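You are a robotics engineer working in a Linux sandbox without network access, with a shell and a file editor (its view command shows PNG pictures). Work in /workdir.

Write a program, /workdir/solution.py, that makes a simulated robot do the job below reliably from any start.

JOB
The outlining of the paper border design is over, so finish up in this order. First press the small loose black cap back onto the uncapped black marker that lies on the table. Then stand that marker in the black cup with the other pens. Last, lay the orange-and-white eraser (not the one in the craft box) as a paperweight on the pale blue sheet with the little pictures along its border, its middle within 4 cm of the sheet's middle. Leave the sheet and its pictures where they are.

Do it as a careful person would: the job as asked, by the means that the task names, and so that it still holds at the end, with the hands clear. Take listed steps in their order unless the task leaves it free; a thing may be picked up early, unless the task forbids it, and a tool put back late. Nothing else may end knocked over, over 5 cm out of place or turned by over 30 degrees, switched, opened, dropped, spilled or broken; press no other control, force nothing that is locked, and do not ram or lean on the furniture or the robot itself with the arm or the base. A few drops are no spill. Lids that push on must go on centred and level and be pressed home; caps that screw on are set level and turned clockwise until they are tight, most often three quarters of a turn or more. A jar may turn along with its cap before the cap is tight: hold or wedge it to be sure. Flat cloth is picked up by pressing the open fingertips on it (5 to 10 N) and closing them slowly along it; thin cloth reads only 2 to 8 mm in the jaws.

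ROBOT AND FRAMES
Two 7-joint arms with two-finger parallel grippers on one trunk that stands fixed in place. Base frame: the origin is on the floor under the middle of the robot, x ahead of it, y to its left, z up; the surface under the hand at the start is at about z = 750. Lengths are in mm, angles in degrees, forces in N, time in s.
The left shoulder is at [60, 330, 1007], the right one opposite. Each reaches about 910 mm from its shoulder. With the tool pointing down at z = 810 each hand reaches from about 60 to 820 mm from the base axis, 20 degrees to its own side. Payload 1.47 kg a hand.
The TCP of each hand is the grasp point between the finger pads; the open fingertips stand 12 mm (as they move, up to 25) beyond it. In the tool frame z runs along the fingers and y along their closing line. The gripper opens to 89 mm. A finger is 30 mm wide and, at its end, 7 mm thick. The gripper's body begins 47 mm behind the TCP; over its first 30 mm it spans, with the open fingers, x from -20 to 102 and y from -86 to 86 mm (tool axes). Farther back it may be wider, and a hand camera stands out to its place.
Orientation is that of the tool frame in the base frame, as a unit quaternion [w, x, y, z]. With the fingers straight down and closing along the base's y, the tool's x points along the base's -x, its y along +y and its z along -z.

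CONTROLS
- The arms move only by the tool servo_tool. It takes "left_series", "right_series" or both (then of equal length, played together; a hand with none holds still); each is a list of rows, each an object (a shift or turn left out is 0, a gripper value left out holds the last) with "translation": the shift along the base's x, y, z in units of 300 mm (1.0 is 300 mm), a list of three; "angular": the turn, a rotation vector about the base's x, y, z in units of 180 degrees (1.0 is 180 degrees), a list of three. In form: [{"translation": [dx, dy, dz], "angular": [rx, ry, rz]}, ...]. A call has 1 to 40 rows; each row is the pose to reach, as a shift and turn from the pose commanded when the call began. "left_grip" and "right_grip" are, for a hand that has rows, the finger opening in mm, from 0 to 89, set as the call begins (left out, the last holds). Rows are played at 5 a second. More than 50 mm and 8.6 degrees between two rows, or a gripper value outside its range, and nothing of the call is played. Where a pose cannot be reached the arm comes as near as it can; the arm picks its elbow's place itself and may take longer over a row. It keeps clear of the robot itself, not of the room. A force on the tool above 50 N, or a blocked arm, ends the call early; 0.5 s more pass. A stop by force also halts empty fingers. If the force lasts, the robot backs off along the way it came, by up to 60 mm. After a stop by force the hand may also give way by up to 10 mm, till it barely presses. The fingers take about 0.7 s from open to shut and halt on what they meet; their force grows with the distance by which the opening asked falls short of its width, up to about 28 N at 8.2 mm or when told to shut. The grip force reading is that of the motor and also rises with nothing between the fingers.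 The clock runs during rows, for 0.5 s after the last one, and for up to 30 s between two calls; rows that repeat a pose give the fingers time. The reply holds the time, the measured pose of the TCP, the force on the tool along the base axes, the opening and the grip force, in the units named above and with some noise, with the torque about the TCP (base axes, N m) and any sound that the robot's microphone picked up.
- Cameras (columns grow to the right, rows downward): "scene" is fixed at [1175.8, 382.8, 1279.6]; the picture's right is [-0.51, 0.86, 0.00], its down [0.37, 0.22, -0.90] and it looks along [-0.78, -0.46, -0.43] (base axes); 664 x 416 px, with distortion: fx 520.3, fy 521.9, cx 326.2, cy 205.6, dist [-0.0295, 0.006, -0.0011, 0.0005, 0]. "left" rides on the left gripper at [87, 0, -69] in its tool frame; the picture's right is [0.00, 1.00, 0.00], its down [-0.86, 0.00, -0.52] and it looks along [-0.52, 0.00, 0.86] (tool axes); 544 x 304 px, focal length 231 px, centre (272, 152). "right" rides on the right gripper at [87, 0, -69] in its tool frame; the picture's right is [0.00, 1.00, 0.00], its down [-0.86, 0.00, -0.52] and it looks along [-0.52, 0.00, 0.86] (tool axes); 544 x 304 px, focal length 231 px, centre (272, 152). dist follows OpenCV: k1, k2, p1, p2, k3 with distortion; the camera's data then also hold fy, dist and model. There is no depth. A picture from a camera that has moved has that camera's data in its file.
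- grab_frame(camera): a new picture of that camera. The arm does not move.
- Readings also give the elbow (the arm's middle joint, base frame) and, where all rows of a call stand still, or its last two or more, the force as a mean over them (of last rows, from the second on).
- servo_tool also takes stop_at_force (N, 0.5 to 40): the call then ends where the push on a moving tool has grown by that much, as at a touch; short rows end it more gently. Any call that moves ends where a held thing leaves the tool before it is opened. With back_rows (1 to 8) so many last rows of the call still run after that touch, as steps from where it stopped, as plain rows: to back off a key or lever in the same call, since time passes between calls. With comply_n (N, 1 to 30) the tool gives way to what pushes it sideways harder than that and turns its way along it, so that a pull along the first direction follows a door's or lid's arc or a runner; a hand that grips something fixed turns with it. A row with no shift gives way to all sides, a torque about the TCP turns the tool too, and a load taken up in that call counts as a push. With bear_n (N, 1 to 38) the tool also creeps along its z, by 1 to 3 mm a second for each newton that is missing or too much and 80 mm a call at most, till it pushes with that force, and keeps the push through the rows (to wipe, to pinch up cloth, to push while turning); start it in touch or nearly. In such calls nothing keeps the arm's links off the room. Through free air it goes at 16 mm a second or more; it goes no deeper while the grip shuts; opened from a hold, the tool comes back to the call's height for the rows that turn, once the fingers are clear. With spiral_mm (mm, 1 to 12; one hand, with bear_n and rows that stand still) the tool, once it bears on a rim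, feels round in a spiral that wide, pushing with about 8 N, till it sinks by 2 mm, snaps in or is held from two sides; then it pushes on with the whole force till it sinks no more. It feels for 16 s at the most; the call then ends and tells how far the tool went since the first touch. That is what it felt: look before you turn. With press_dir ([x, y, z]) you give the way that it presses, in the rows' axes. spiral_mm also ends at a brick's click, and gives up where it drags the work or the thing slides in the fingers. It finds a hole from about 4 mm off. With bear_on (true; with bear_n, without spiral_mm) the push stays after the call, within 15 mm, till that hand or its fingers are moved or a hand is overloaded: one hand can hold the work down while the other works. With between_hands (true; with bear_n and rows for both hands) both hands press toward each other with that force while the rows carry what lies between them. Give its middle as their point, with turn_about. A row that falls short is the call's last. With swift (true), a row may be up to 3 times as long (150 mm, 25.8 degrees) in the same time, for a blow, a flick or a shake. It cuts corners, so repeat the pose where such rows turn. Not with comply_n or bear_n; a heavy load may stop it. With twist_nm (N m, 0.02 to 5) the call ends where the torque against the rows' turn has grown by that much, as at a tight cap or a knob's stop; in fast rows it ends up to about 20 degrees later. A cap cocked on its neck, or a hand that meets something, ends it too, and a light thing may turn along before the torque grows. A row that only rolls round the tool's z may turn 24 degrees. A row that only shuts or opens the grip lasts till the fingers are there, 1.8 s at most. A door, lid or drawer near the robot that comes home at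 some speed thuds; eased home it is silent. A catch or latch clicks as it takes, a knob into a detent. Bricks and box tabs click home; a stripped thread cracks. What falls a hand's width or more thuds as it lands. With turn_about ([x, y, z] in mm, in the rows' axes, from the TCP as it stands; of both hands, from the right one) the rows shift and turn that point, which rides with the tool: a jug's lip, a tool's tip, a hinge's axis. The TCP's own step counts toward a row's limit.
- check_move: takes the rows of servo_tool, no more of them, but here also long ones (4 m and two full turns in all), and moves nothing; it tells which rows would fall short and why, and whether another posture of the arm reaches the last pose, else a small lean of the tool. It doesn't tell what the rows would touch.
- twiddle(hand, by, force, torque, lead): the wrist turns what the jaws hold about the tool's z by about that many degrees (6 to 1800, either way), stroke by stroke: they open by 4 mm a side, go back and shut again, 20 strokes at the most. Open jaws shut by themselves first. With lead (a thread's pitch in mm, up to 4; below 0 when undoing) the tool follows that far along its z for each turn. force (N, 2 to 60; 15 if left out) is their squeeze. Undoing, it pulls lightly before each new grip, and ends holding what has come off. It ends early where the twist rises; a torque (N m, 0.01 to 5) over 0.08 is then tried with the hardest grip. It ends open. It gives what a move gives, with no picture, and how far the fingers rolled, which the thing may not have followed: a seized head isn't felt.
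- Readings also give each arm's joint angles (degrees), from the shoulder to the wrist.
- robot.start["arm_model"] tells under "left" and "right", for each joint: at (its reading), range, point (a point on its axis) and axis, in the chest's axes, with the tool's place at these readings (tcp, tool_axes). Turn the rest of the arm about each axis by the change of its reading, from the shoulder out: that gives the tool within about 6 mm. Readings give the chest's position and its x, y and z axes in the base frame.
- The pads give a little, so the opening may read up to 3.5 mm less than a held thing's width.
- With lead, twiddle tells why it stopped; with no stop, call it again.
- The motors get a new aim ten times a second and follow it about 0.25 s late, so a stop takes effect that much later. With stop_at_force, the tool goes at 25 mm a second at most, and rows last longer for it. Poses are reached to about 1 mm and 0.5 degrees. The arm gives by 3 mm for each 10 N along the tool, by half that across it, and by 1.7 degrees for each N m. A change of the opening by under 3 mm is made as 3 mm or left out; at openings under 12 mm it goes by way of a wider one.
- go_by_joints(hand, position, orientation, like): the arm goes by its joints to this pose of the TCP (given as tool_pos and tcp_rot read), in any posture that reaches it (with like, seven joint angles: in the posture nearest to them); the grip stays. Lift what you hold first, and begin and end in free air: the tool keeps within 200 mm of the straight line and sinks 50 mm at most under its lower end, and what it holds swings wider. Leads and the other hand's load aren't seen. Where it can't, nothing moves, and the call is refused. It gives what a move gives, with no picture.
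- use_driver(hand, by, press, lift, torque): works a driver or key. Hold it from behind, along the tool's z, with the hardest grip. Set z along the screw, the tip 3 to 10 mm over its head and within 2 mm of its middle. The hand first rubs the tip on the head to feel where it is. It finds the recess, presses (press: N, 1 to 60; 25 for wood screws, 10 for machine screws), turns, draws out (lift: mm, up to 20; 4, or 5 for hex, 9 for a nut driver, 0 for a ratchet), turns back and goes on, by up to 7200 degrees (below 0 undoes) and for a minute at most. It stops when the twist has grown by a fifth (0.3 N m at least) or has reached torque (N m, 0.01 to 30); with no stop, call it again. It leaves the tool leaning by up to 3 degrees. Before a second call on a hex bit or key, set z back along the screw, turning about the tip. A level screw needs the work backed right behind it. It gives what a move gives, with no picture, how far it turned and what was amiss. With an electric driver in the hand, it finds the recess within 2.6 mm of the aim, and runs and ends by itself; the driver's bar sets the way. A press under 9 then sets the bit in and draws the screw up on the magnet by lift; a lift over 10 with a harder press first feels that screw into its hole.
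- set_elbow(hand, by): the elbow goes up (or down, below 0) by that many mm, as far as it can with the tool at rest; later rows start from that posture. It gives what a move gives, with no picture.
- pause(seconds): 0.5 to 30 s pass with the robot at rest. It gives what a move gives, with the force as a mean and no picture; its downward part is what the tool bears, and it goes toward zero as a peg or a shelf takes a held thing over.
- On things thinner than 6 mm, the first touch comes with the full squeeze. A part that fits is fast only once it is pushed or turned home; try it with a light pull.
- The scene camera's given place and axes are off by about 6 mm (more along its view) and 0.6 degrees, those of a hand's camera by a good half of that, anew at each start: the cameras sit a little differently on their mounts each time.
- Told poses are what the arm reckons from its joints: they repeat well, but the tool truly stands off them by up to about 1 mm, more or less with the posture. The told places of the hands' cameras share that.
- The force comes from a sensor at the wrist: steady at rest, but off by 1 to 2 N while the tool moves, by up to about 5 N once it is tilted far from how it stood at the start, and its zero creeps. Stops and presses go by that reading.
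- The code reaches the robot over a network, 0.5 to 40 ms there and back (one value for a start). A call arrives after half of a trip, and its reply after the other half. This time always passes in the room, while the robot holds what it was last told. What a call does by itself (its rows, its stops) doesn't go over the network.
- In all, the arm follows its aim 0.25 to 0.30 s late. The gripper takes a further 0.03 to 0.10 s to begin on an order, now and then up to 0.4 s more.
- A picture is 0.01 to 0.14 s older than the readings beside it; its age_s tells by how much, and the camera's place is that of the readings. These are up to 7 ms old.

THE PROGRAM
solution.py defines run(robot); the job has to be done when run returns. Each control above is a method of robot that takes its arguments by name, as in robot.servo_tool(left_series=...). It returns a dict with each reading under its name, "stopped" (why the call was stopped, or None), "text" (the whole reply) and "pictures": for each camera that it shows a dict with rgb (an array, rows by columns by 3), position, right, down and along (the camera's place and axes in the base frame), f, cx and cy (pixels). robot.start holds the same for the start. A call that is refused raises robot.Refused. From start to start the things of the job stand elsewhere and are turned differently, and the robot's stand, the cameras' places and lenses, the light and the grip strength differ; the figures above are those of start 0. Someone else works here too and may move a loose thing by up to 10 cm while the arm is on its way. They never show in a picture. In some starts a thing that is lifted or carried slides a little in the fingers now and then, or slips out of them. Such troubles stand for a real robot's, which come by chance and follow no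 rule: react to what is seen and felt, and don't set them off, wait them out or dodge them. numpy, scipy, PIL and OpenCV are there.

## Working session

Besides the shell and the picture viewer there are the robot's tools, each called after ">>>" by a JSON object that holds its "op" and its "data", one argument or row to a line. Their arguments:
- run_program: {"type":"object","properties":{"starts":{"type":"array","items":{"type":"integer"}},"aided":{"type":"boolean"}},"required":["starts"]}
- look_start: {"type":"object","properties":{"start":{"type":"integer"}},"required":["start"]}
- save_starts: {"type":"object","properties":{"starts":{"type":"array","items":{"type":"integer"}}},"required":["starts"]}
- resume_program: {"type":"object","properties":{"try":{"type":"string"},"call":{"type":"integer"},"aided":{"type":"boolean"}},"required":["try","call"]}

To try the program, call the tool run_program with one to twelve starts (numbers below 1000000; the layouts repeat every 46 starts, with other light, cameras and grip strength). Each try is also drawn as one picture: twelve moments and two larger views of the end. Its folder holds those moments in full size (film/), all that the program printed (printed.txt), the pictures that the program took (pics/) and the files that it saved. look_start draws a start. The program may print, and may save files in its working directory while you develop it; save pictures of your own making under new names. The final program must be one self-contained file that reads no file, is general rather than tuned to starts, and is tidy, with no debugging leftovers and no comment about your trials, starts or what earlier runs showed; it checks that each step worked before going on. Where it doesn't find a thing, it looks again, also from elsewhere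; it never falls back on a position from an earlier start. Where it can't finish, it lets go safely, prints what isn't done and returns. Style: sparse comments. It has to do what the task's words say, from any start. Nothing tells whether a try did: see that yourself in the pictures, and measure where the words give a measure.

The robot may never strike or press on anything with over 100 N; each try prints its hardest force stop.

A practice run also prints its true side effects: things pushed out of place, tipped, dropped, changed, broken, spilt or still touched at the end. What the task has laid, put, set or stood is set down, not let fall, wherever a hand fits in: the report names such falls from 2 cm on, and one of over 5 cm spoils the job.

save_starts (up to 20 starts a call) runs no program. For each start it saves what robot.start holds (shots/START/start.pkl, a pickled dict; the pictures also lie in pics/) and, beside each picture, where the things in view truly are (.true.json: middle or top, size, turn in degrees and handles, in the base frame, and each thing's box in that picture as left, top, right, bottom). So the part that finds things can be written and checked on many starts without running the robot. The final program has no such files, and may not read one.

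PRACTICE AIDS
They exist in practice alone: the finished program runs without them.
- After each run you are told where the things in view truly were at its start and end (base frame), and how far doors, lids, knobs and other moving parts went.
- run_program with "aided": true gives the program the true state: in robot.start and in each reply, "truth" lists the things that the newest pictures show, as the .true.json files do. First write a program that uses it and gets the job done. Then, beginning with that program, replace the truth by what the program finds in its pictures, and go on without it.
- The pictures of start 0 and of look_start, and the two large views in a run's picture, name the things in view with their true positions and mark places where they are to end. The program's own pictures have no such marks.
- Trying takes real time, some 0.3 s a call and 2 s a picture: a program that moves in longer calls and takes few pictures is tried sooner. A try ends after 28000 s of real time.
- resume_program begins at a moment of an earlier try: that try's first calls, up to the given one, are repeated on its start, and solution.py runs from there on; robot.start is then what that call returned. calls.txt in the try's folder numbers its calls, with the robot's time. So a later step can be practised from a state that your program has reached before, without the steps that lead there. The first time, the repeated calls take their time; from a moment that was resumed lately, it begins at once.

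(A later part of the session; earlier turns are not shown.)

```bash
cd /workdir && sed -n 420,830p dev/main.py
```

```text
                        and (shape is not ERASER or eraser_colours(view, result.pose))):
                    found.append((result.match * result.seen ** 0.5, Thing(shape, result.pose)))
    return [thing for _, thing in sorted(found, key=lambda item: -item[0])]


def free_spot(view, cup):
    """Where there is room in the cup, seen from straight above: a little away from the pens near its middle."""
    offsets = box(np.arange(-30, 31), np.arange(-30, 31), [0])
    light = ramp(view.at(view.value, cup.place + 85 * Z + offsets), 70, 130).reshape(61, 61).astype(np.float32)
    tops = cv2.morphologyEx(light, cv2.MORPH_OPEN, cv2.getStructuringElement(cv2.MORPH_ELLIPSE, (11, 11))).ravel()
    crowd = (tops * (norm(offsets, axis=1) < 28)) @ offsets
    return cup.place - 6 * crowd / max(norm(crowd), 1000)


# ---------------------------------------------------------------- the robot

class Link:
    """The robot, with its latest readings and what it has heard."""

    def __init__(self, robot):
        self.robot, self.readings, self.sounds = robot, robot.start, ''
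        self.hands = [Hand(self, side) for side in ('left', 'right')]

    def servo(self, **order):
        try:
            self.readings = self.robot.servo_tool(**order)
        except self.robot.Refused as refusal:
            raise Setback(f'a move was refused: {refusal}')
        self.sounds += str(self.readings.get('heard') or '')
        for hand in self.hands:
            if hand.load and hand.opening < 6:
                name, hand.load = hand.load.shape.name, None
                raise Setback(f'the {name} slipped out of the fingers')
        return self.readings['stopped']


class Hand:
    def __init__(self, link, side):
        self.link, self.side, self.shoulder = link, side, SHOULDERS[side]
        self.load = None  # what it holds, posed in the tool frame
        picture = link.readings['pictures'][side]
        camera = shift(*picture['position'])
        camera[:3, :3] = np.column_stack([picture['right'], picture['down'], picture['along']])
        self.mount, self.mount_match = inv(self.pose) @ camera, 0.0

    @property
    def pose(self):
        w, x, y, z = self.link.readings[self.side + '_tcp_rot']
        pose = shift(*self.link.readings[self.side + '_tool_pos'])
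        pose[:3, :3] = Rotation.from_quat([x, y, z, w]).as_matrix()
        return pose

    @property
    def opening(self):
        return self.link.readings[self.side + '_gripper_width']

    @property
    def force(self):
        readings = self.link.readings
        return np.array(readings.get(self.side + '_mean force', readings[self.side + '_wrist_force']))

    @property
    def held(self):
        return Thing(self.load.shape, self.pose @ self.load.pose)

    def calibrate(self, picture):
        """Corrects the camera's place from where it sees the hand's own open fingers."""
        if self.load or self.opening < 60:
            return
        view = View(picture, self.mount)
        view.open = view.without(linkage(self.opening), np.eye(4))
        result = fit([view], fingers(self.opening), np.eye(4), np.array([5, 5, 5, 0, 0, 0]), reaches=(12, 8, 5, 3, 2))
        if result.match > max(self.mount_match, 0.3):
            self.mount, self.mount_match = inv(result.pose) @ self.mount, result.match

    def azimuth(self, place):
        return bearing(place[:2] - self.shoulder[:2])

    def twist(self, pose):
        """How far the wrist is turned from the middle of its range."""
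        return wrap(lean_and_heading(pose)[1] - self.azimuth(pose[:3, 3]))

    def wrist(self, pose):
        flange = pose[:3, 3] - 247 * pose[:3, 2]
        outward = flange - self.shoulder
        outward -= (outward @ pose[:3, 2]) * pose[:3, 2]
        return flange - 76 * outward / norm(outward)

    def balls(self, pose, opening, load=None):
        hand = gripper_balls(opening)
        groups = [np.column_stack([carry(pose, hand[:, :3]), hand[:, 3]])]
        wrist = self.wrist(pose)
        groups.append([(*(wrist + share * (self.shoulder + 100 * Z - wrist)), 48) for share in (0, 0.12, 0.24)])
        if load:
            thing = load.shape.balls()
            groups.append(np.column_stack([carry(pose @ load.pose, thing[:, :3]), thing[:, 3]]))
        return np.vstack(groups)

    def path(self, waypoints, step=36.0, turn=6.5):
        """Poses from here through the waypoints, the wrist turning by way of the middle of its range."""
        poses, start = [], self.pose
        joint = self.link.readings[self.side + '_joint angles'][6] * (1 if self.side == 'left' else -1)
        twist = joint + wrap(self.twist(start) - joint)
        for goal in waypoints:
            (lean, heading), (new_lean, new_heading) = lean_and_heading(start), lean_and_heading(goal)
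            wanted = self.twist(goal) - twist + self.azimuth(goal[:3, 3]) - self.azimuth(start[:3, 3])
            swing = wrap(new_heading - heading)
            if abs(swing) > 20:
                swing = wanted + wrap(swing - wanted)
            count = max(apart(start, goal)[0] / step, (abs(swing) + norm(new_lean - lean)) / turn)
            for t in np.linspace(0, 1, int(count) + 2)[1:]:
                t = (t + t * t * (3 - 2 * t)) / 2
                place = start[:3, 3] + t * (goal[:3, 3] - start[:3, 3])
                poses.append(shift(*place) @ spin(lean + t * (new_lean - lean)) @ tool(heading + t * swing))
            start, twist = goal, self.twist(goal)
        return poses

    def rows(self, origin, poses):
        return [{'translation': ((pose[:3, 3] - origin[:3, 3]) / 300).tolist(),
                 'angular': (turn_of(pose @ inv(origin)) / 180).tolist()} for pose in poses]

    def reaches(self, poses):
        some = poses[::-(len(poses) // 30 + 2)][::-1]
        try:
            reply = self.link.robot.check_move(**{self.side + '_series': self.rows(self.pose, some)})
        except self.link.robot.Refused:
            return False
        return 'every row is in reach' in reply['text']

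    def follow(self, poses, grip=None, **options):
        """Plays the poses; tells whether the move was stopped."""
        origin = self.pose
        if grip is not None:
            options[self.side + '_grip'] = float(grip)
        for i in range(0, len(poses), 40):
            chunk = poses[i:i + 40]
            if self.link.servo(**{self.side + '_series': self.rows(origin, chunk)}, **options):
                return True
            origin = chunk[-1]
        return False

    def go(self, *waypoints, grip=None):
        poses = self.path(waypoints, *((26, 5) if self.load else ()))
        if self.follow(poses + poses[-1:], grip) or not close(self.pose, poses[-1], 6, 4):
            raise Setback('the arm did not get where it was sent')

    def feel(self, goal, force=4.0, step=5.0):
        """Moves until a touch; tells whether there was one."""
        return self.follow(self.path([goal], step, 2), stop_at_force=force)

    def nudge(self, offset):
        self.follow([shift(*offset) @ self.pose] * 3)

    def set_jaws(self, opening):
        if opening > 0:
            self.load = None
        self.follow([self.pose] * 4, opening)


class Grasp(NamedTuple):
    cost: float
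    pose: np.ndarray
    width: float
    ready: bool  # whether the thing is then held as the next step needs it

    @property
    def opening(self):
        return min(self.width + 22, 89)

    @property
    def hover(self):
        return shift(z=10) @ self.pose @ shift(z=-55)


def grasps(hand, thing):
    """Ways to take a thing from the table."""
    shape, yaw = thing.shape, bearing(thing.pose[:3, 0])
    if shape is STANDING_CAP:
        for turn, tilt in product(range(-150, 151, 30), (0, 12, 25, -12, -25)):
            pose = shift(*thing.place + 5 * Z) @ tool(hand.azimuth(thing.place) + turn, tilt) @ shift(z=-14.6)
            yield Grasp(abs(tilt) / 12, pose, shape.width, True)
        return
    if shape is LYING_CAP:
        options = [(180, 55, 0, True)] + list(product((0, 180), (0, 20, -20), [0], [False]))
    elif shape is ERASER:
        options = list(product((0, 180), (0, 10, 20, 25, 30, 35, -20), (0, -10), [True]))
        options += product((90, -90), (0, 10, 20, 25, 30, 35), [0], [True])
    else:
        options = list(product([0], (0, 12, 24), (12, 4), [True]))
        options += product((0, 180), (0, 25, -20), (0, 25, -25, 50, -50), [False])
    for turn, tilt, along, ready in options:
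        width = 62 if abs(turn) == 90 else shape.width
        height = shape.height - (2.5 if shape is ERASER else 0.8)
        pose = (shift(*thing.place) @ tool(yaw + turn) @ shift(along) @ spin(tilt * Y)
                @ shift(*-pad_middle(tilt, height, width)))
        yield Grasp(abs(tilt) / 15 + (width > 30) + abs(along - 12 * (shape.name == 'marker')) / 20, pose, width, ready)


# ---------------------------------------------------------------- the job

class Job:
    CELLS = box(np.arange(150, 950, 5), np.arange(-400, 600, 5), [TABLE])

    def __init__(self, robot):
        self.link = Link(robot)
        self.left, self.right = self.link.hands
        self.known = {}  # where things on the table were last seen
        self.bare_table = np.zeros(len(self.CELLS), bool)
        self.failed_grasps = []
        self.snapped = False
        self.todo = ['cap the marker', 'stand the marker in the cup', 'lay the eraser on the sheet']

    def other(self, hand):
        return self.left if hand is self.right else self.right

    # ---- looking

    def view_of(self, hand, picture):
        hand.calibrate(picture)
        view = View(picture, hand.pose @ hand.mount)
        for each in self.link.hands:
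            if each is hand or apart(each.pose, hand.pose)[0] < 200:
                view.open = view.without(fingers(each.opening) + linkage(each.opening), each.pose)
        self.bare_table |= view.at(view.wood * view.open, self.CELLS) > 0.9
        return view

    def look(self, hand):
        return self.view_of(hand, self.link.robot.grab_frame(camera=hand.side)['pictures'][hand.side])

    def spot(self, view, name):
        """What the view shows of one of the job's things, the likeliest first."""
        whole = view.open
        if name != 'cup' and 'cup' in self.known:
            self.recheck_cup(view)
            view.open = view.without([CUP_WITH_PENS], self.known['cup'].pose, 0)
        for hand in self.link.hands:
            if hand.load:
                view.open = view.without(hand.held.shape.parts, hand.held.pose, 5)
        found = detect(view, SHAPES[name])
        view.open = whole
        return found

    def recheck_cup(self, view):
        result = fit_resting(view, self.known['cup'])
        if result.seen > 0.8 and result.match < 0.3:
            self.known['cup'] = (detect(view, [CUP]) or [self.known['cup']])[0]

    def survey(self):
        views = [self.view_of(hand, self.link.readings['pictures'][hand.side]) for hand in self.link.hands]
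        for name in SHAPES:
            for view in views if name == 'marker' else views[::-1]:
                found = self.spot(view, name)
                if found:
                    self.known[name] = found[0]
                    break

    def look_at(self, hand, target, distance, turn=0):
        """A picture of a place on the table, from the handiest side or from one `turn` round."""
        options = []
        for aside, tilt, extra in product((0, 35, -35, 70, -70), (10, 22, 34, 46), (0, 60, 130)):
            pose = tool(hand.azimuth(target) + turn + aside, tilt)
            pose = shift(*target - carry(pose @ hand.mount, (distance + extra) * Z)) @ pose
            cost = self.strain(hand, [pose], 89, hand.load) + abs(aside) / 50 + tilt / 30 + extra / 60
            options.append((cost + 4 * self.hidden(carry(pose, hand.mount[:3, 3]), target), pose))
        self.make_way(hand, target)
        for cost, pose in sorted(options, key=lambda option: option[0])[:6]:
            if cost < np.inf and self.travel(hand, pose, None if hand.load else 89):
                return self.look(hand)
        return None

    def locate(self, hand, name):
        """Finds a thing and sees it from close by."""
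        distance = {'cup': 330, 'sheet': 330}.get(name, 240)
        checked = []

        def confirm(lead):
            if any(norm(lead.place - place) < 25 for place in checked):
                return None
            checked.append(lead.place)
            for turn in (0, 70):
                view = self.look_at(hand, lead.place, distance, turn)
                found = self.spot(view, name) if view else []
                if found:
                    return found[0]
            return None

        def leads():
            if name in self.known:
                yield self.known[name]
            spots = [np.array([x, y, TABLE]) for x, y in product((340, 560, 760), (-130, 130, 380))]
            middle = self.known[name].place if name in self.known else np.array([500, 0, TABLE])
            for turn, spot in product((0, -75, 75), sorted(spots, key=lambda spot: norm(spot - middle))):
                looker = hand if norm(spot - hand.shoulder) < 800 else self.other(hand)
                view = self.look_at(looker, spot, 380, turn)
                yield from self.spot(view, name)[:3] if view else []

        for lead in leads():
            thing = confirm(lead)
            if thing:
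                self.known[name] = thing
                return thing
        raise Stuck(f'the {name} is nowhere to be seen')

    # ---- keeping clear

    def posts(self, spare=None):
        """Upright obstacles as (x, y, radius, top)."""
        posts = [(550, 100, 600, PEN_TOPS)]
        if 'cup' in self.known:
            x, y, _ = self.known['cup'].place
            posts = [(x, y, 38, TABLE + 45), (x, y, 46, TABLE + 120), (x, y, 56, PEN_TOPS)]
        loads = [hand.load.shape.name for hand in self.link.hands if hand.load]
        for name in {'marker', 'cap', 'eraser'} & set(self.known) - {spare, *loads}:
            thing = self.known[name]
            posts += [(*carry(thing.pose, ball[:3])[:2], ball[3] - 3, TABLE + 2 * thing.shape.height - 3)
                      for ball in thing.shape.balls()]
        return np.array(posts, float)

    @staticmethod
    def distance_to(posts, balls):
        beside = np.maximum(norm(balls[:, None, :2] - posts[:, :2], axis=2) - posts[:, 2], 0)
        above = np.maximum(balls[:, None, 2] - posts[:, 3], 0)
        return (np.hypot(beside, above) - balls[:, 3:]).min()

    def hidden(self, eye, target):
        """Whether the cup or its pens stand in a line of sight."""
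        if 'cup' not in self.known or norm(target - self.known['cup'].place) < 30:
            return False
        line = np.linspace([*eye, 0], [*target, 0], 20)
        return self.distance_to(self.posts()[:3], line) < 15

    def clearance(self, hand, pose, opening, load, posts):
        balls = hand.balls(pose, opening, load)
        return min(self.distance_to(posts, balls), (balls[6:21, 2] - balls[6:21, 3]).min() - TABLE - 8)

    def strain(self, hand, poses, opening, load=None, spare=None):
        """How awkward these poses are for the arm; infinite if they are out of reach or too tight."""
        reach = max(norm(hand.wrist(pose) - hand.shoulder) for pose in poses)
        twist = abs(hand.twist(poses[0]))
        if reach > WRIST_REACH or twist > 162:
            return np.inf
        posts = self.posts(spare)
        gap = min(self.clearance(hand, pose, opening, load, posts) for pose in poses)
        return np.inf if gap < 3 else max(0, reach - 600) / 25 + max(0, 25 - gap) / 6 + (twist / 100) ** 2

    def route(self, hand, goal, opening, then=()):
        """The lowest way to the goal that keeps clear of things, or None."""
        start, other, posts = hand.pose, self.other(hand), self.posts()
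        others = other.balls(other.pose, other.opening, other.load)

        def room(pose):
            balls = hand.balls(pose, opening, hand.load)
            between = norm(balls[:, None, :3] - others[:, :3], axis=2) - balls[:, 3:] - others[:, 3]
            return min(self.distance_to(posts, balls), between.min(), (balls[:, 2] - balls[:, 3]).min() - TABLE - 10)

        least = min(25, room(start) - 3, room(goal) - 3)
        low, high = sorted((start[2, 3], goal[2, 3]))
        levels = [high] + [high + lift for lift in (40, 80, 130, 190, 260)]
        over = [[shift(z=z - pose[2, 3]) @ pose for pose in (start, goal)] for z in levels]
        inward = [[a, shift(*0.3 * (hand.shoulder - b[:3, 3]) * [1, 1, 0]) @ b, b] for a, b in over]
        checks = 0
        for via in [[]] + over + inward:
            waypoints = [pose for pose in via if not any(close(pose, end, 1, 1) for end in (start, goal))] + [goal]
            poses = hand.path(waypoints, 18, 5)
            if all(norm(hand.wrist(pose) - hand.shoulder) < WRIST_REACH + 5 and room(pose) >= least for pose in poses):
                if hand.reaches(hand.path(waypoints + list(then))):
                    return waypoints
                checks += 1
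                if checks == 4:
                    break
        return None

    def travel(self, hand, goal, opening=None, then=()):
        """Goes to the goal if there is a clear way, and `then` could be reached from there."""
        waypoints = self.route(hand, goal, max(opening or 0, hand.opening), then)
        if waypoints:
            hand.go(*waypoints, grip=opening)
        return bool(waypoints)

    def park(self, hand):
        x, y = (390, 400) if hand is self.left else (340, -170 if hand.load else -300)
        for z in (870, 1030, 1100) if hand.load else (1030, 1100):
            pose = shift(x, y, z) @ tool(hand.azimuth(np.array([x, y])))
            if self.strain(hand, [pose], hand.opening, hand.load) < 2 and self.travel(hand, pose):
                return

    def make_way(self, hand, place):
        other = self.other(hand)
        beyond = (other.pose[1, 3] - place[1]) * (1 if other is self.left else -1)
        if beyond < 220 and abs(other.pose[1, 3]) < (380 if other is self.left else 160):
            self.park(other)

    def table_room(self, places):
        """Distance from each place to the nearest part of the table that is not bare."""
        room = 5 * cv2.distanceTransform(self.bare_table.reshape(160, 200).astype(np.uint8), cv2.DIST_L2, 5)
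        return View.sample(room, (np.asarray(places)[..., 1::-1] - [-400, 150]) / 5)

    # ---- picking up and putting down

    def choose_grasps(self, hand, thing, extra_cost):
        options = []
        for grasp in grasps(hand, thing):
            poses = [grasp.pose, grasp.hover, shift(z=50) @ grasp.pose, shift(z=60) @ grasp.hover]
            cost = grasp.cost + self.strain(hand, poses, grasp.opening, spare=thing.shape.name)
            cost += 3 * sum(close(grasp.pose, failed, 6, 8) for failed in self.failed_grasps)
            if cost < np.inf:
                options.append(grasp._replace(cost=cost + extra_cost(grasp)))
        return sorted((grasp for grasp in options if grasp.cost < np.inf), key=lambda grasp: grasp.cost)

    def pick(self, hand, name, extra_cost):
        """Takes a thing from where it was last seen; tells whether there was a way to."""
```

```bash
cd /workdir && sed -n 830,1250p dev/main.py
```

```text
        """Takes a thing from where it was last seen; tells whether there was a way to."""
        thing = self.known[name]
        for _ in range(5):
            self.make_way(hand, thing.place)
            options = self.choose_grasps(hand, thing, extra_cost)[:8]
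            grasp = next((g for g in options if self.travel(hand, g.hover, g.opening, [g.pose])), None)
            if grasp is None:
                return False
            found = self.spot(self.look(hand), name)
            if not found:
                raise Setback(f'the {name} is not where it was')
            before, thing = thing, found[0]
            self.known[name] = thing
            if thing.shape is before.shape and close(thing.pose, before.pose, 8, 8):
                self.take(hand, thing, grasp._replace(pose=thing.pose @ inv(before.pose) @ grasp.pose))
                return True
        raise Setback(f'the {name} does not stay in one place')

    def take(self, hand, thing, grasp):
        name = thing.shape.name
        hand.go(grasp.hover)
        blocked = hand.feel(shift(z=8) @ grasp.pose)
        if not blocked:
            touched = hand.feel(shift(z=0 if thing.shape.upright else -7) @ grasp.pose, 3, 1.5)
            blocked = touched and hand.pose[2, 3] > grasp.pose[2, 3] + 2.5
            if touched and not blocked:
                hand.nudge((2.5 if thing.shape is ERASER else 0.8) * Z)
        if not blocked:
            seen = fit_resting(self.look(hand), thing)
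            if seen.match > 0.35 and close(seen.pose, thing.pose, 5, 8):
                hand.set_jaws(0)
                if abs(hand.opening - grasp.width) < 3.5:
                    hand.load = Thing(thing.shape, inv(hand.pose) @ thing.pose)
                    hand.go(shift(z=50) @ hand.pose)
                    return
                hand.set_jaws(grasp.opening)
        self.failed_grasps.append(grasp.pose)
        hand.go(shift(z=10) @ hand.pose, grasp.hover)
        raise Setback(f'the fingers did not get round the {name}')

    def placements(self, hand, load, goals):
        """The (cost, hand pose) pairs that would set the load down at the goals, best first."""
        options = []
        for cost, goal in goals:
            pose = goal @ inv(load.pose)
            poses = [pose, shift(z=45) @ pose, shift(z=15) @ pose @ shift(z=-50)]
            options.append((cost + self.strain(hand, poses, load.shape.width + 22, spare=load.shape.name), pose))
        return sorted((option for option in options if option[0] < np.inf), key=lambda option: option[0])

    def put_down(self, hand, goals):
        load = hand.load
        for _, pose in self.placements(hand, load, goals)[:8]:
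            self.make_way(hand, pose[:3, 3])
            if not self.travel(hand, shift(z=45) @ pose, then=[pose]):
                continue
            if hand.feel(shift(z=10) @ pose, 3) and hand.pose[2, 3] > pose[2, 3] + 20:
                hand.go(shift(z=45) @ pose)
                continue
            hand.feel(shift(z=-8) @ pose, 2.5, 1.5)
            self.known[load.shape.name] = Thing(load.shape, pose @ load.pose)
            hand.set_jaws(min(hand.opening + 18, 89))
            hand.go(shift(z=15) @ hand.pose, shift(z=15) @ hand.pose @ shift(z=-50))
            return
        raise Setback(f'there is no way to set the {load.shape.name} down')

    def free_places(self, user, shape):
        """Open places on the table where a thing lies handy for the hand that is to use it."""
        spots = box((330, 380, 430, 480), range(-120, 321, 40), [TABLE])
        posts, handy = self.posts(shape.name), np.array([400, 200 if user is self.left else -20, TABLE])
        room = np.minimum(self.table_room(spots), [self.distance_to(posts, np.append(s, 0)[None]) - 40 for s in spots])
        costs = np.maximum(130 - room, 0) / 20 + norm(spots - handy, axis=1) / 150
        ahead = 180 * (shape is LYING_CAP)
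        return [(costs[i] + (turn / 70) ** 2, shape.resting(*spots[i, :2], user.azimuth(spots[i]) + ahead + turn))
                for i in np.argsort(costs)[:4] for turn in range(-120, 121, 30) if room[i] > 25]

    def fetch(self, hand, name, goals=None):
        """Takes a thing as the next step needs it, first moving it to a better place if need be."""
        def cost_of_placing(mover, grasp, places):
            thing = self.known[name]
            options = self.placements(mover, Thing(thing.shape, inv(grasp.pose) @ thing.pose), places)
            return options[0][0] if options else np.inf

        def cost_of_use(grasp):
            return np.inf if not grasp.ready else cost_of_placing(hand, grasp, goals) if goals else 0

        if self.pick(hand, name, cost_of_use):
            return
        places = self.free_places(hand, self.known[name].shape)
        for mover in (hand, self.other(hand)):
            def cost_of_moving(grasp):
                return cost_of_placing(mover, grasp, places)

            if self.choose_grasps(mover, self.known[name], cost_of_moving):
                self.let_go(mover)
                if self.pick(mover, name, cost_of_moving):
                    self.put_down(mover, self.free_places(hand, mover.load.shape))
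                    raise Setback(f'the {name} had to be moved to a better place first')
        raise Setback(f'there is no way to take the {name}')

    def let_go(self, hand):
        """Sets down on the table whatever the hand holds."""
        if hand.load:
            self.put_down(hand, self.free_places(hand, hand.load.shape))

    # ---- capping

    HANGING = shift(-8, 0, finger_end(12)) @ spin(65 * Y) @ shift(15 - DOME)  # the marker, held by its cap

    @staticmethod
    def facing(marker, x):
        """The right hand's pose on the marker's axis, pointing at it, with its fingertips at x."""
        return marker @ shift(x) @ spin(90 * X) @ spin(-90 * Y) @ shift(z=-finger_end(0))

    def cap_ahead(self, marker, gap):
        """The right hand's pose that brings the cap's mouth this far before the marker's tip."""
        return marker @ shift(TIP + gap - MOUTH) @ spin(90 * X) @ inv(self.right.load.pose)

    def meeting_places(self):
        """Poses for the marker, tip up and to the right, at which both hands have room and a plain background."""
        left, right, options = self.left, self.right, []
        for x, y, z, heading in product((320, 360, 400), range(-40, 241, 40), (890, 950, 1010), (-120, -100)):
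            marker = shift(x, y, z) @ tool(heading, 45) @ shift(-TIP)
            holding, watching = marker @ inv(left.load.pose), self.facing(marker, TIP + 35)
            regrasp = marker @ spin(90 * X) @ inv(self.HANGING)
            poses = [watching, self.facing(marker, 40), regrasp, shift(z=60) @ regrasp]
            if right.load:
                poses += [self.cap_ahead(marker, gap) for gap in (-30, 30)]
            cost = self.strain(left, [holding], 35, left.load) + self.strain(right, poses, 35)
            if cost == np.inf:
                continue
            for hand, pose, stations in ((left, holding, (45, 80)), (right, watching, (-60, 60))):
                eye = carry(pose, hand.mount[:3, 3])
                for point in carry(marker, box(stations, [0], [0])):
                    behind = eye + (point - eye) * (TABLE - eye[2]) / min(point[2] - eye[2], -1)
                    cost += 2 * ramp(self.table_room(behind), 45, 10) + 2 * self.hidden(point, behind)
            options.append((cost + norm([x - 360, y - 60, 2 * (z - 890)]) / 150, marker))
        return [marker for _, marker in sorted(options, key=lambda option: option[0])]

    def meet(self):
        left, right = self.left, self.right
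        for hand in self.link.hands:
            if hand.load:
                hand.load = Thing(hand.load.shape, squared(hand.load.pose))
        for marker in self.meeting_places()[:6]:
            self.make_way(right, marker[:3, 3])
            watching = self.facing(marker, TIP + 35)
            if (self.travel(right, watching @ shift(z=-50), None if right.load else 34)
                    and self.travel(left, marker @ inv(left.load.pose))):
                return
        raise Setback('the hands find no place to meet')

    def measure_marker(self):
        """Both cameras find out how the left hand holds the marker, and whether it is capped."""
        left, right = self.left, self.right
        right.go(self.facing(left.held.pose, TIP + 35))
        views = [self.look(left), self.look(right)]
        if right.load:
            for view in views:
                view.open = view.without([CAP_BODY], right.held.pose, 6)
        pose = fit_held(views, left.held, inv(left.load.pose)[0, 3])
        if pose is None:
            right.go(right.pose @ shift(z=-50))
            self.let_go(left)
            raise Setback('the marker cannot be made out in the hand')
        left.load = Thing(left.load.shape, inv(left.pose) @ pose)
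        return pose

    def line_up(self, marker):
        """Brings the cap's mouth right before the tip, as the left camera sees them."""
        left, right = self.left, self.right
        right.go(self.cap_ahead(marker, 25))
        for gap in (12, 6, 6, 6):
            right.go(self.cap_ahead(marker, gap))
            view = self.look(left)
            again = fit([view], BARE.parts, marker, np.array([3, 0.3, 0.3, 0, 0.3, 0.3]))
            if again.match < 0.45 or not close(again.pose, marker, 2.5, 2):
                raise Setback('the marker has slid in the fingers')
            cap = fit_held([view], right.held, 8)
            if cap is None:
                right.go(right.pose @ shift(z=-50))
                self.let_go(right)
                raise Setback('the cap cannot be made out in the hand')
            right.load = Thing(right.load.shape, squared(inv(right.pose) @ cap))
            if close(right.pose, self.cap_ahead(marker, 6), 1.0, 2.5):
                return

    def push(self, direction, limit, stroke):
        """The right hand presses on in small steps, easing any side load, until the cap snaps home."""
        left, right = self.left, self.right
        right.nudge(0 * direction)
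        rest, start = right.force, right.pose[:3, 3] - left.pose[:3, 3]
        self.link.sounds = ''
        for _ in range(45):
            load = right.force - rest
            pressure = -load @ direction
            gone = (right.pose[:3, 3] - left.pose[:3, 3] - start) @ direction
            if 'snap' in self.link.sounds or pressure > limit - 1 or gone > stroke:
                break
            aside = np.clip(0.35 * (load + pressure * direction), -0.8, 0.8)
            right.nudge(direction * min(3, (limit - pressure) / STIFFNESS) + aside)
        self.snapped = 'snap' in self.link.sounds
        self.ease(direction, rest)

    def ease(self, direction, rest):
        """Takes the load off between the hands without pulling."""
        for _ in range(6):
            pressure = (rest - self.right.force) @ direction
            if abs(pressure) < 1.5:
                return
            self.right.nudge(-direction * np.clip(0.6 * pressure / STIFFNESS, -10, 10))

    def put_cap_on(self, marker):
        left, right = self.left, self.right
        inward = -marker[:3, 0]
        try:
            self.line_up(marker)
            self.push(inward, 22, 6 + TIP - SEAT - MOUTH + 3)
            depth = TIP - carry(inv(left.held.pose) @ right.held.pose, MOUTH * X)[0]
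            if depth < 12:
                raise Setback('the cap does not go over the tip')
        except Setback:
            if apart(left.pose, right.pose)[0] < 130:
                right.go(shift(*-45 * inward) @ right.pose)
            raise
        right.set_jaws(34)
        left.load = Thing(CAPPED, left.load.pose)
        self.known.pop('cap', None)
        right.go(shift(*-35 * inward) @ right.pose)

    def press_home(self, marker):
        """Presses on the cap's top with the shut fingertips."""
        self.right.go(self.facing(marker, DOME + 30), grip=0)
        self.right.go(self.facing(marker, DOME + 20))
        self.push(-marker[:3, 0], 38, 34)
        self.right.go(self.facing(marker, DOME + 30), grip=34)

    def hand_over(self, marker):
        """The right hand takes the marker by its cap, if that stands a light pull."""
        left, right = self.left, self.right
        outward = marker[:3, 0]
        grip = marker @ spin(90 * X) @ inv(self.HANGING)
        right.go(shift(*30 * outward) @ grip, grip, grip=34)
        right.nudge(0 * outward)
        rest = right.force
        right.set_jaws(0)
        if not 9.5 < right.opening < 15:
            right.set_jaws(34)
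            right.go(shift(*45 * outward) @ grip)
            raise Setback('the fingers did not get round the cap')
        self.ease(-outward, rest)
        slack = right.force
        right.nudge(2.5 * outward)
        fast = (slack - right.force) @ outward > 1.2
        right.nudge(-2.5 * outward)
        if not fast:
            self.snapped = False
            right.set_jaws(34)
            right.go(shift(*45 * outward) @ grip)
            raise Setback('the cap is not fast')
        right.load = Thing(CAPPED, squared(inv(right.pose) @ left.held.pose))
        left.set_jaws(34)
        left.go(left.pose @ shift(z=-60))
        right.go(shift(z=60) @ right.pose)

    def cap_marker(self):
        """Ends with the capped marker hanging from the right hand."""
        left, right = self.left, self.right
        if not left.load:
            if self.locate(left, 'marker').shape is BARE:
                self.snapped = False
            self.fetch(left, 'marker')
        if left.load.shape is BARE and not right.load:
            self.locate(right, 'cap')
            self.fetch(right, 'cap')
        self.meet()
        marker = self.measure_marker()
        if left.load.shape is BARE:
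            self.put_cap_on(marker)
            marker = self.measure_marker()
        if not self.snapped:
            self.press_home(marker)
            marker = self.measure_marker()
        self.hand_over(marker)

    # ---- the cup

    def hanging_poses(self, place, by_camera=False):
        """Right-hand poses that hold the marker upright with its butt, or else the camera, above a place."""
        right, options = self.right, []
        for turn in range(-60, 61, 20):
            pose = tool(right.azimuth(place) + turn) @ spin(90 * Y) @ shift(67) @ inv(right.load.pose)
            offset = carry(pose, right.mount[:3, 3]) * [1, 1, 0] * by_camera
            pose = shift(*place * [1, 1, 0] - offset + (PEN_TOPS + 12) * Z) @ pose
            options.append((self.strain(right, [pose], 13) + abs(turn) / 100, pose))
        return [pose for cost, pose in sorted(options, key=lambda option: option[0]) if cost < np.inf]

    def hang_over(self, place, by_camera=False):
        if not any(self.travel(self.right, pose) for pose in self.hanging_poses(place, by_camera)[:4]):
            raise Setback('the marker cannot be brought over the cup')

    def check_hanging(self):
        """Looks at the cup and at how the marker hangs; gives the view and whether the marker was made out."""
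        right = self.right
        view = self.look(right)
        cups = self.spot(view, 'cup')
        if not cups:
            self.locate(right, 'cup')
            raise Setback('the cup is not where it was')
        self.known['cup'] = cups[0]
        pose = fit_held([view], right.held, DOME - 8, 0.5)
        if pose is not None:
            right.load = Thing(CAPPED, inv(right.pose) @ pose)
        return view, pose is not None

    def stand_in_cup(self):
        right = self.right
        self.make_way(right, self.known['cup'].place)
        for back in (60, 110, 160):
            cup = self.known['cup']
            self.hang_over(cup.place - back * spin(right.azimuth(cup.place) * Z)[:3, 0], by_camera=True)
            if self.check_hanging()[1]:
                break
        self.hang_over(self.known['cup'].place, by_camera=True)
        view, _ = self.check_hanging()
        spot = free_spot(view, self.known['cup'])
        for dx, dy in ((0, 0), (5, 0), (0, 5), (-5, 0), (0, -5)):
            self.hang_over(spot + [dx, dy, 0])
            above = right.pose
            drop = carry(right.held.pose, -67 * X)[2] - CUP_FLOOR
            if not right.feel(shift(z=18 - drop) @ above, 3):
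                right.feel(shift(z=-10 - drop) @ above, 2.5, 1.5)
            if right.pose[2, 3] < above[2, 3] - drop + 20:
                right.set_jaws(22)
                self.known.pop('marker', None)
                right.go(shift(z=90) @ right.pose)
                return
            right.go(above)
        raise Setback('the marker finds no room in the cup')

    def marker_in_cup(self):
        """Whether the table round the cup shows no marker or cap."""
        view = self.look_at(self.right, self.known['cup'].place, 330)
        for name in ('marker', 'cap'):
            for thing in self.spot(view, name)[:1] if view else []:
                near = self.look_at(self.right, thing.place, 240)
                if near and self.spot(near, name):
                    self.known[name] = thing
                    return False
        return True

    def put_marker_away(self):
        if not (self.right.load and self.right.load.shape is CAPPED):
            self.cap_marker()
        self.todo = self.todo[-2:]
        self.stand_in_cup()
        if not self.marker_in_cup():
            raise Setback('the marker is not in the cup')
        self.todo = self.todo[-1:]

    # ---- the eraser

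    def on_sheet(self):
        """Poses for the eraser at or near the sheet's middle."""
        middle = self.known['sheet'].place
        azimuth = self.right.azimuth(middle)
        offsets = [(0, 0), (-10, 0), (-18, 0), (-12, 14), (-12, -14)]
        return [(norm(offset) / 10, ERASER.resting(*carry(shift(*middle) @ spin(azimuth * Z), [*offset, 0])[:2],
                                                   azimuth + turn))
                for offset in offsets for turn in range(0, 360, 18)]

    def lay_eraser(self):
        right = self.right
        if not right.load:
            sheet = self.locate(right, 'sheet')
            if norm((self.locate(right, 'eraser').place - sheet.place)[:2]) < 30:
                self.todo = []
                return
            self.fetch(right, 'eraser', self.on_sheet())
        self.put_down(right, self.on_sheet())

    # ---- all of it

    def work(self):
        self.survey()
        for _ in range(30):
            try:
                if 'cup' not in self.known:
                    self.locate(self.right, 'cup')
                if len(self.todo) > 1:
                    self.put_marker_away()
                elif self.todo:
                    self.lay_eraser()
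                else:
                    return
            except Setback as setback:
                print(f'Trying again: {setback}.')
        raise Stuck('too many setbacks')

    def withdraw(self):
        for hand in self.link.hands:
            for step in (self.let_go, self.park):
                try:
                    step(hand)
                except Setback as setback:
                    print(f'While withdrawing: {setback}.')


def run(robot):
    job = Job(robot)
    try:
        job.work()
    except Stuck as reason:
        print(f'Stopping: {reason}.')
    job.withdraw()
    print('Not done: ' + '; '.join(job.todo) + '.' if job.todo else 'Done.')
```

```bash
cd /workdir && cat dev/trace.py; cat dev/build.sh; grep -v "check:" runs/012_start0/trace.txt | cut -c1-200 | sed -n 1,100p
```

```text
# ---- development trace
import functools as _ft, time as _time, traceback as _tb
np.set_printoptions(suppress=True, precision=1, linewidth=200)
_J = {}
def _fmt(a):
    if isinstance(a, Hand): return a.side
    if isinstance(a, Thing): return f'<{[k for k,v in globals().items() if v is a.shape][0]} {a.place} y{bearing(a.pose[:3,0]):.0f}>'
    if isinstance(a, Grasp): return f'<G c{a.cost:.1f} {_fmt(a.pose)} w{a.width}>'
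    if isinstance(a, np.ndarray) and a.shape == (4, 4):
        l, h = lean_and_heading(a); return f'[{a[:3,3]} h{h:.0f} l{norm(l):.0f}]'
    if isinstance(a, Fit): return f'Fit({a.pose[:3,3]} {a.seen:.2f} {a.match:.2f} {a.weakest:.2f})'
    if isinstance(a, (list, tuple)): return '(' + ' '.join(_fmt(x) for x in a[:2]) + (f' +{len(a)-2})' if len(a) > 2 else ')')
    if isinstance(a, View): return f'view{getattr(a,"n","")}'
    if callable(a): return 'fn'
    return f'{a:.1f}' if isinstance(a, float) else str(a)
def _log(*a):
    with open('trace.txt', 'a') as f: print(f'{_J.get("n",0):3d}', *a, file=f)
def _wrap(owner, name, before=False):
    fn = getattr(owner, name) if owner else globals()[name]
    @_ft.wraps(fn)
    def w(*a, **k):
        args = ' '.join(_fmt(x) for x in (a[1:] if owner is Job else a))
        if before: _log('>', name, args)
        try: r = fn(*a, **k)
        except (Setback, Stuck) as e:
            if not getattr(e, 'told', 0): _log('!!', name, e); e.told = 1
            raise
        if not before: _log(' ', name, args, '=', _fmt(r))
        return r
    setattr(owner, name, w) if owner else globals().__setitem__(name, w)
for _n in 'locate take put_down meet line_up put_cap_on press_home hand_over stand_in_cup marker_in_cup park measure_marker'.split(): _wrap(Job, _n, True)
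for _n in 'spot travel'.split(): _wrap(Job, _n)
_wrap(Hand, 'feel'); _wrap(None, 'free_spot')
_fh = fit_held
def fit_held(views, thing, pivot, least=0.6):
    p = _fh(views, thing, pivot, least)
    r = fit(views, thing.shape.parts, thing.pose if p is None else p, np.array([5, .6, 3, 0, 5, .7]), pivot=pivot)
    d = inv(thing.pose) @ r.pose
    _log('  fit_held', _fmt(views), _fmt(thing), 'ok' if p is not None else 'NONE', 'd', carry(d, pivot * X) - pivot * X, turn_of(d), f'{r.seen:.2f} {r.match:.2f}')
    return p
_nudge = Hand.nudge
def _n2(self, offset):
    _nudge(self, offset); R = self.pose[:3, :3]
    _log('  nudge', self.side, R.T @ offset, 'F', R.T @ self.force, self.link.readings.get('heard', ''))
Hand.nudge = _n2
class _Robot:
    def __init__(s, r): s.r, s.start, s.Refused, s.log = r, r.start, r.Refused, []
    def __getattr__(s, name):
        def call(**k):
            _J['n'] = _J.get('n', 0) + 1
            try: r = getattr(s.r, name)(**k)
            except s.r.Refused as e: _log('  REFUSED', name, e); raise
            if name == 'check_move' and 'every row' not in r['text']: _log('  check:', r['text'][:260].replace('\n', ' '))
            if name == 'servo_tool' and (r['stopped'] or r.get('heard')) and 'stop_at_force' not in k: _log('  stopped:', r['stopped'], r.get('heard'))
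            return r
        return call
_look = Job.look
def _look2(self, hand):
    v = _look(self, hand); v.n = _J['n']
    _J.setdefault('views', {})[v.n] = dict(side=hand.side, camera=hand.pose @ hand.mount, known={k: (t.shape.name, t.pose) for k, t in self.known.items()},
        hands={h.side: (h.pose, h.opening, h.load and ([k for k, x in globals().items() if x is h.load.shape][0], h.load.pose)) for h in self.link.hands})
    return v
Job.look = _look2
_run = run
def run(robot):
    import pickle
    t = _time.process_time()
    try: _run(_Robot(robot))
    except Exception: _log(_tb.format_exc()); raise
    finally:
        pickle.dump(_J.get('views'), open('views.pkl', 'wb')); print('cpu', round(_time.process_time() - t), 'calls', _J.get('n'))
#!/bin/sh
cd /workdir
if [ "$1" = clean ]; then cp dev/main.py solution.py; else cat dev/main.py dev/trace.py > solution.py; fi
python -c "import solution" && echo built
  0   spot view marker = (<BARE [387.4 230.7 755.5] y-1> <BARE [387.5 230.7 755.5] y-0> +18)
  0   spot view cap = (<STANDING_CAP [397.4  51.1 767. ] y0> <LYING_CAP [844.7  24.4 756.2] y16> +1)
  0   spot view cup = (<CUP [588.7 -89.9 795. ] y0> <CUP [589.3 -89.7 795. ] y0> +1)
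  0   spot view eraser = (<ERASER [332.1 -52.1 756. ] y114>)
  0   spot view sheet = (<SHEET [ 781.6 -105.4  750. ] y4> <SHEET [ 781.6 -105.2  750. ] y4> +3)
  0 > locate left marker
  2   travel left [[397.9 224.3 899.8] h-17 l10] 89 = True
  3   spot view3 marker = (<BARE [386.6 230.5 755.5] y-0> <BARE [386.5 230.5 755.5] y-0> +17)
  5   travel left [[398.6 230.4 840.7] h-0 l0] 33 ([[398.6 230.4 775.7] h-0 l0]) = True
  6   spot view6 marker = (<BARE [386.2 230.5 755.5] y-0> <BARE [386.3 230.5 755.5] y-0> +20)
  6 > take left <BARE [386.2 230.5 755.5] y-0> <G c0.0 [[398.2 230.4 775.7] h-0 l0] w11>
  8   feel left [[398.2 230.4 783.7] h-0 l0] = False
  9   feel left [[398.2 230.4 768.7] h-0 l0] 3 1.5 = True
 10   nudge left [ 0.   0.  -0.8] F [0.  0.1 0. ] 
 13 > locate right cap
 13 > park left
 15   travel left [[390. 400. 870.] h12 l0] = True
 17   travel right [[407.3  57.7 904.7] h48 l10] 89 = True
 18   spot view18 cap = (<STANDING_CAP [401.   50.8 767. ] y0> <STANDING_CAP [401.1  50.9 767. ] y0> +1)
 20   travel right [[401.   50.8 851.6] h48 l0] 34.5 ([[401.   50.8 786.6] h48 l0]) = True
 21   spot view21 cap = (<STANDING_CAP [400.8  50.4 767. ] y0> <STANDING_CAP [400.8  50.4 767. ] y0> +1)
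 21 > take right <STANDING_CAP [400.8  50.4 767. ] y0> <G c0.0 [[400.8  50.4 786.6] h48 l0] w12.5>
 23   feel right [[400.8  50.4 794.6] h48 l0] = False
 24   feel right [[400.8  50.4 786.6] h48 l0] 3 1.5 = False
 27 > meet 
 29   travel right [[386.6 -76.1 967.3] h-10 l45] None = True
 31   stopped: stopped in row 33 (left hand): the held thing left the tool; the commanded pose is now the measured one None
 31 !! travel the marker slipped out of the fingers
 31 > locate left marker
 33   travel left [[396.7 224.  899.8] h-17 l10] 89 = True
 34   spot view34 marker = (<BARE [400.8  47.2 755.5] y-91> <BARE [400.8  47.2 755.5] y-91> +27)
 34 > park right
 36   travel right [[ 340. -170.  870.] h30 l0] = True
 38   travel left [[400.6  35.2 840.7] h-91 l0] 33 ([[400.6  35.2 775.7] h-91 l0]) = True
 39   spot view39 marker = (<BARE [401.7  48.  755.5] y-91> <BARE [401.7  48.  755.5] y-91> +18)
 39 > take left <BARE [401.7  48.  755.5] y-91> <G c0.3 [[401.5  36.  775.7] h-91 l0] w11>
 41   feel left [[401.5  36.  783.7] h-91 l0] = False
 42   feel left [[401.5  36.  768.7] h-91 l0] 3 1.5 = True
 43   nudge left [ 0.  -0.  -0.8] F [ 0. -0. -0.] 
 46 > meet 
 46 > park left
 48   travel left [[390. 400. 870.] h12 l0] = True
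 50   travel right [[386.6 -76.1 967.3] h-10 l45] None = True
 52   travel left [[409.3  52.6 865.6] h-100 l45] = True
 52 > measure_marker 
 55   fit_held (view54 view55) <BARE [408.7  46.7 842.4] y-100> ok d [-1.2 -0.1 -0.2] [0.  0.7 0.3] 0.50 0.88
 55 > put_cap_on [[409.   47.6 841.7] h-100 l46]
 55 > line_up [[409.   47.6 841.7] h-100 l46]
 58   fit_held (view58) <STANDING_CAP [397.3 -17.8 909.7] y-100> ok d [ 0.8 -0.6 -1.5] [-0.  -0.   0.4] 0.25 0.79
 60   fit_held (view60) <STANDING_CAP [397.4 -14.5 906. ] y-100> ok d [ 0.5 -0.5  0.2] [-0.   0.2  0.4] 0.23 0.89
 61   nudge right [0. 0. 0.] F [ 0.1 -0.5  0.1] 
 62   nudge right [-0.  0.  3.] F [-0.  -0.6  0.3] 
 63   nudge right [-0.1 -0.   3. ] F [-0.1 -0.5  0.1] 
 64   nudge right [-0.1  0.   3. ] F [-0.3 -0.7  0.3] 
 65   nudge right [-0.1 -0.1  3. ] F [ 0.1 -0.6  0.3] 
 66   nudge right [-0. -0.  3.] F [ 0.  -0.5  0.4] 
 67   nudge right [-0.  0.  3.] F [ 0.1 -0.7  0.4] 
 68   nudge right [-0. -0.  3.] F [-0.1 -0.5  0.3] 
 69   nudge right [-0.1  0.   3. ] F [ 0.2 -0.4  0.4] 
 70   nudge right [0. 0. 3.] F [ 0.  -0.6  0.3] 
 71   nudge right [-0.1 -0.   3. ] F [ 0.5 -0.   0.2] 
 72   nudge right [0.1 0.2 3. ] F [ 0.  -0.2 -0.2] 
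 73   nudge right [-0.   0.1  3. ] F [-0.6 -0.7 -3.5] 
 74   nudge right [-0.3 -0.   3. ] F [-0.8 -0.6 -6.9] 
 75   nudge right [-0.4  0.   3. ] F [-1.  -0.6 -9.6] 
 76   nudge right [-0.4  0.   3. ] F [ -1.   -0.6 -12.7] 
 77   nudge right [-0.4  0.   3. ] F [ -1.   -0.4 -15.2] 
 78   nudge right [-0.5  0.1  3. ] F [ -1.8  -0.6 -18.5] 
 79   stopped: None snap
 79   nudge right [-0.8  0.   3. ] F [ -1.5  -0.2 -20.2] snap
 80   nudge right [  0.1  -0.1 -10. ] F [ -0.1  -0.3 -10.8] 
 81   nudge right [ 0.  -0.  -5.9] F [ 1.  -0.1 -4.2] 
 82   nudge right [ 0.  -0.  -2.3] F [ 1.4 -0.  -1.8] 
 83   nudge right [ 0.  -0.  -1.1] F [ 2.  -0.  -0.8] 
 85 > measure_marker 
 88   fit_held (view87 view88) <CAPPED [408.3  47.6 841.7] y-100> ok d [ 0.4 -0.1 -0.4] [-0.   0.1  0. ] 0.55 0.80
 88 > hand_over [[408.4  47.6 842.2] h-100 l46]
 90   nudge right [0. 0. 0.] F [-0.3 -0.4  0. ] 
 92   nudge right [ 1.  -0.  -2.3] F [-1.1  0.6  2.5] 
 93   nudge right [-1.   0.   2.3] F [-0.2  0.1 -0. ] 
 96 > stand_in_cup 
 96 > park left
 98   travel left [[ 390.  400. 1030.] h12 l0] = True
100   travel right [[ 489.  -138.6 1089.6] h24 l25] = True
101   spot view101 cup = (<CUP [590.9 -91.1 795. ] y0>)
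101   fit_held (view101) <CAPPED [ 491.7 -137.1 1005.3] y-2> ok d [-2.4  0.3 -0.6] [ 0.   0.3 -0.7] 0.60 0.87
103   travel right [[ 545.  -113.8 1091.2] h24 l24] = True
104   spot view104 cup = (<CUP [591.  -91.5 795. ] y0> <CUP [591.1 -91.5 795. ] y0>)
104   fit_held (view104) <CAPPED [ 548.7 -112.1 1006.4] y-154> ok d [-0.8  0.  -0.4] [-0.   0.2  0.1] 0.60 0.94
104   free_spot view104 <CUP [591.  -91.5 795. ] y0> = [589.3 -97.2 795. ]
108   travel right [[ 586.9  -98.3 1091.8] h24 l24] = False
112   travel right [[ 587.4  -99.  1091.8] h44 l24] = False
116   travel right [[ 586.7  -97.4 1091.8] h4 l24] = False
120   travel right [[ 588.1  -99.6 1091.8] h64 l24] = False
120 !! stand_in_cup the marker cannot be brought over the cup
120 > stand_in_cup 
122   travel right [[ 490.1 -139.  1091.8] h24 l24] = True
123   spot view123 cup = (<CUP [591.4 -91.3 795. ] y0>)
123   fit_held (view123) <CAPPED [ 492.  -138.  1005.5] y68> ok d [-1.8  0.  -0.8] [ 0.  -0.  -0.2] 0.60 0.84
125   travel right [[ 545.4 -113.9 1092.8] h24 l24] = True
```

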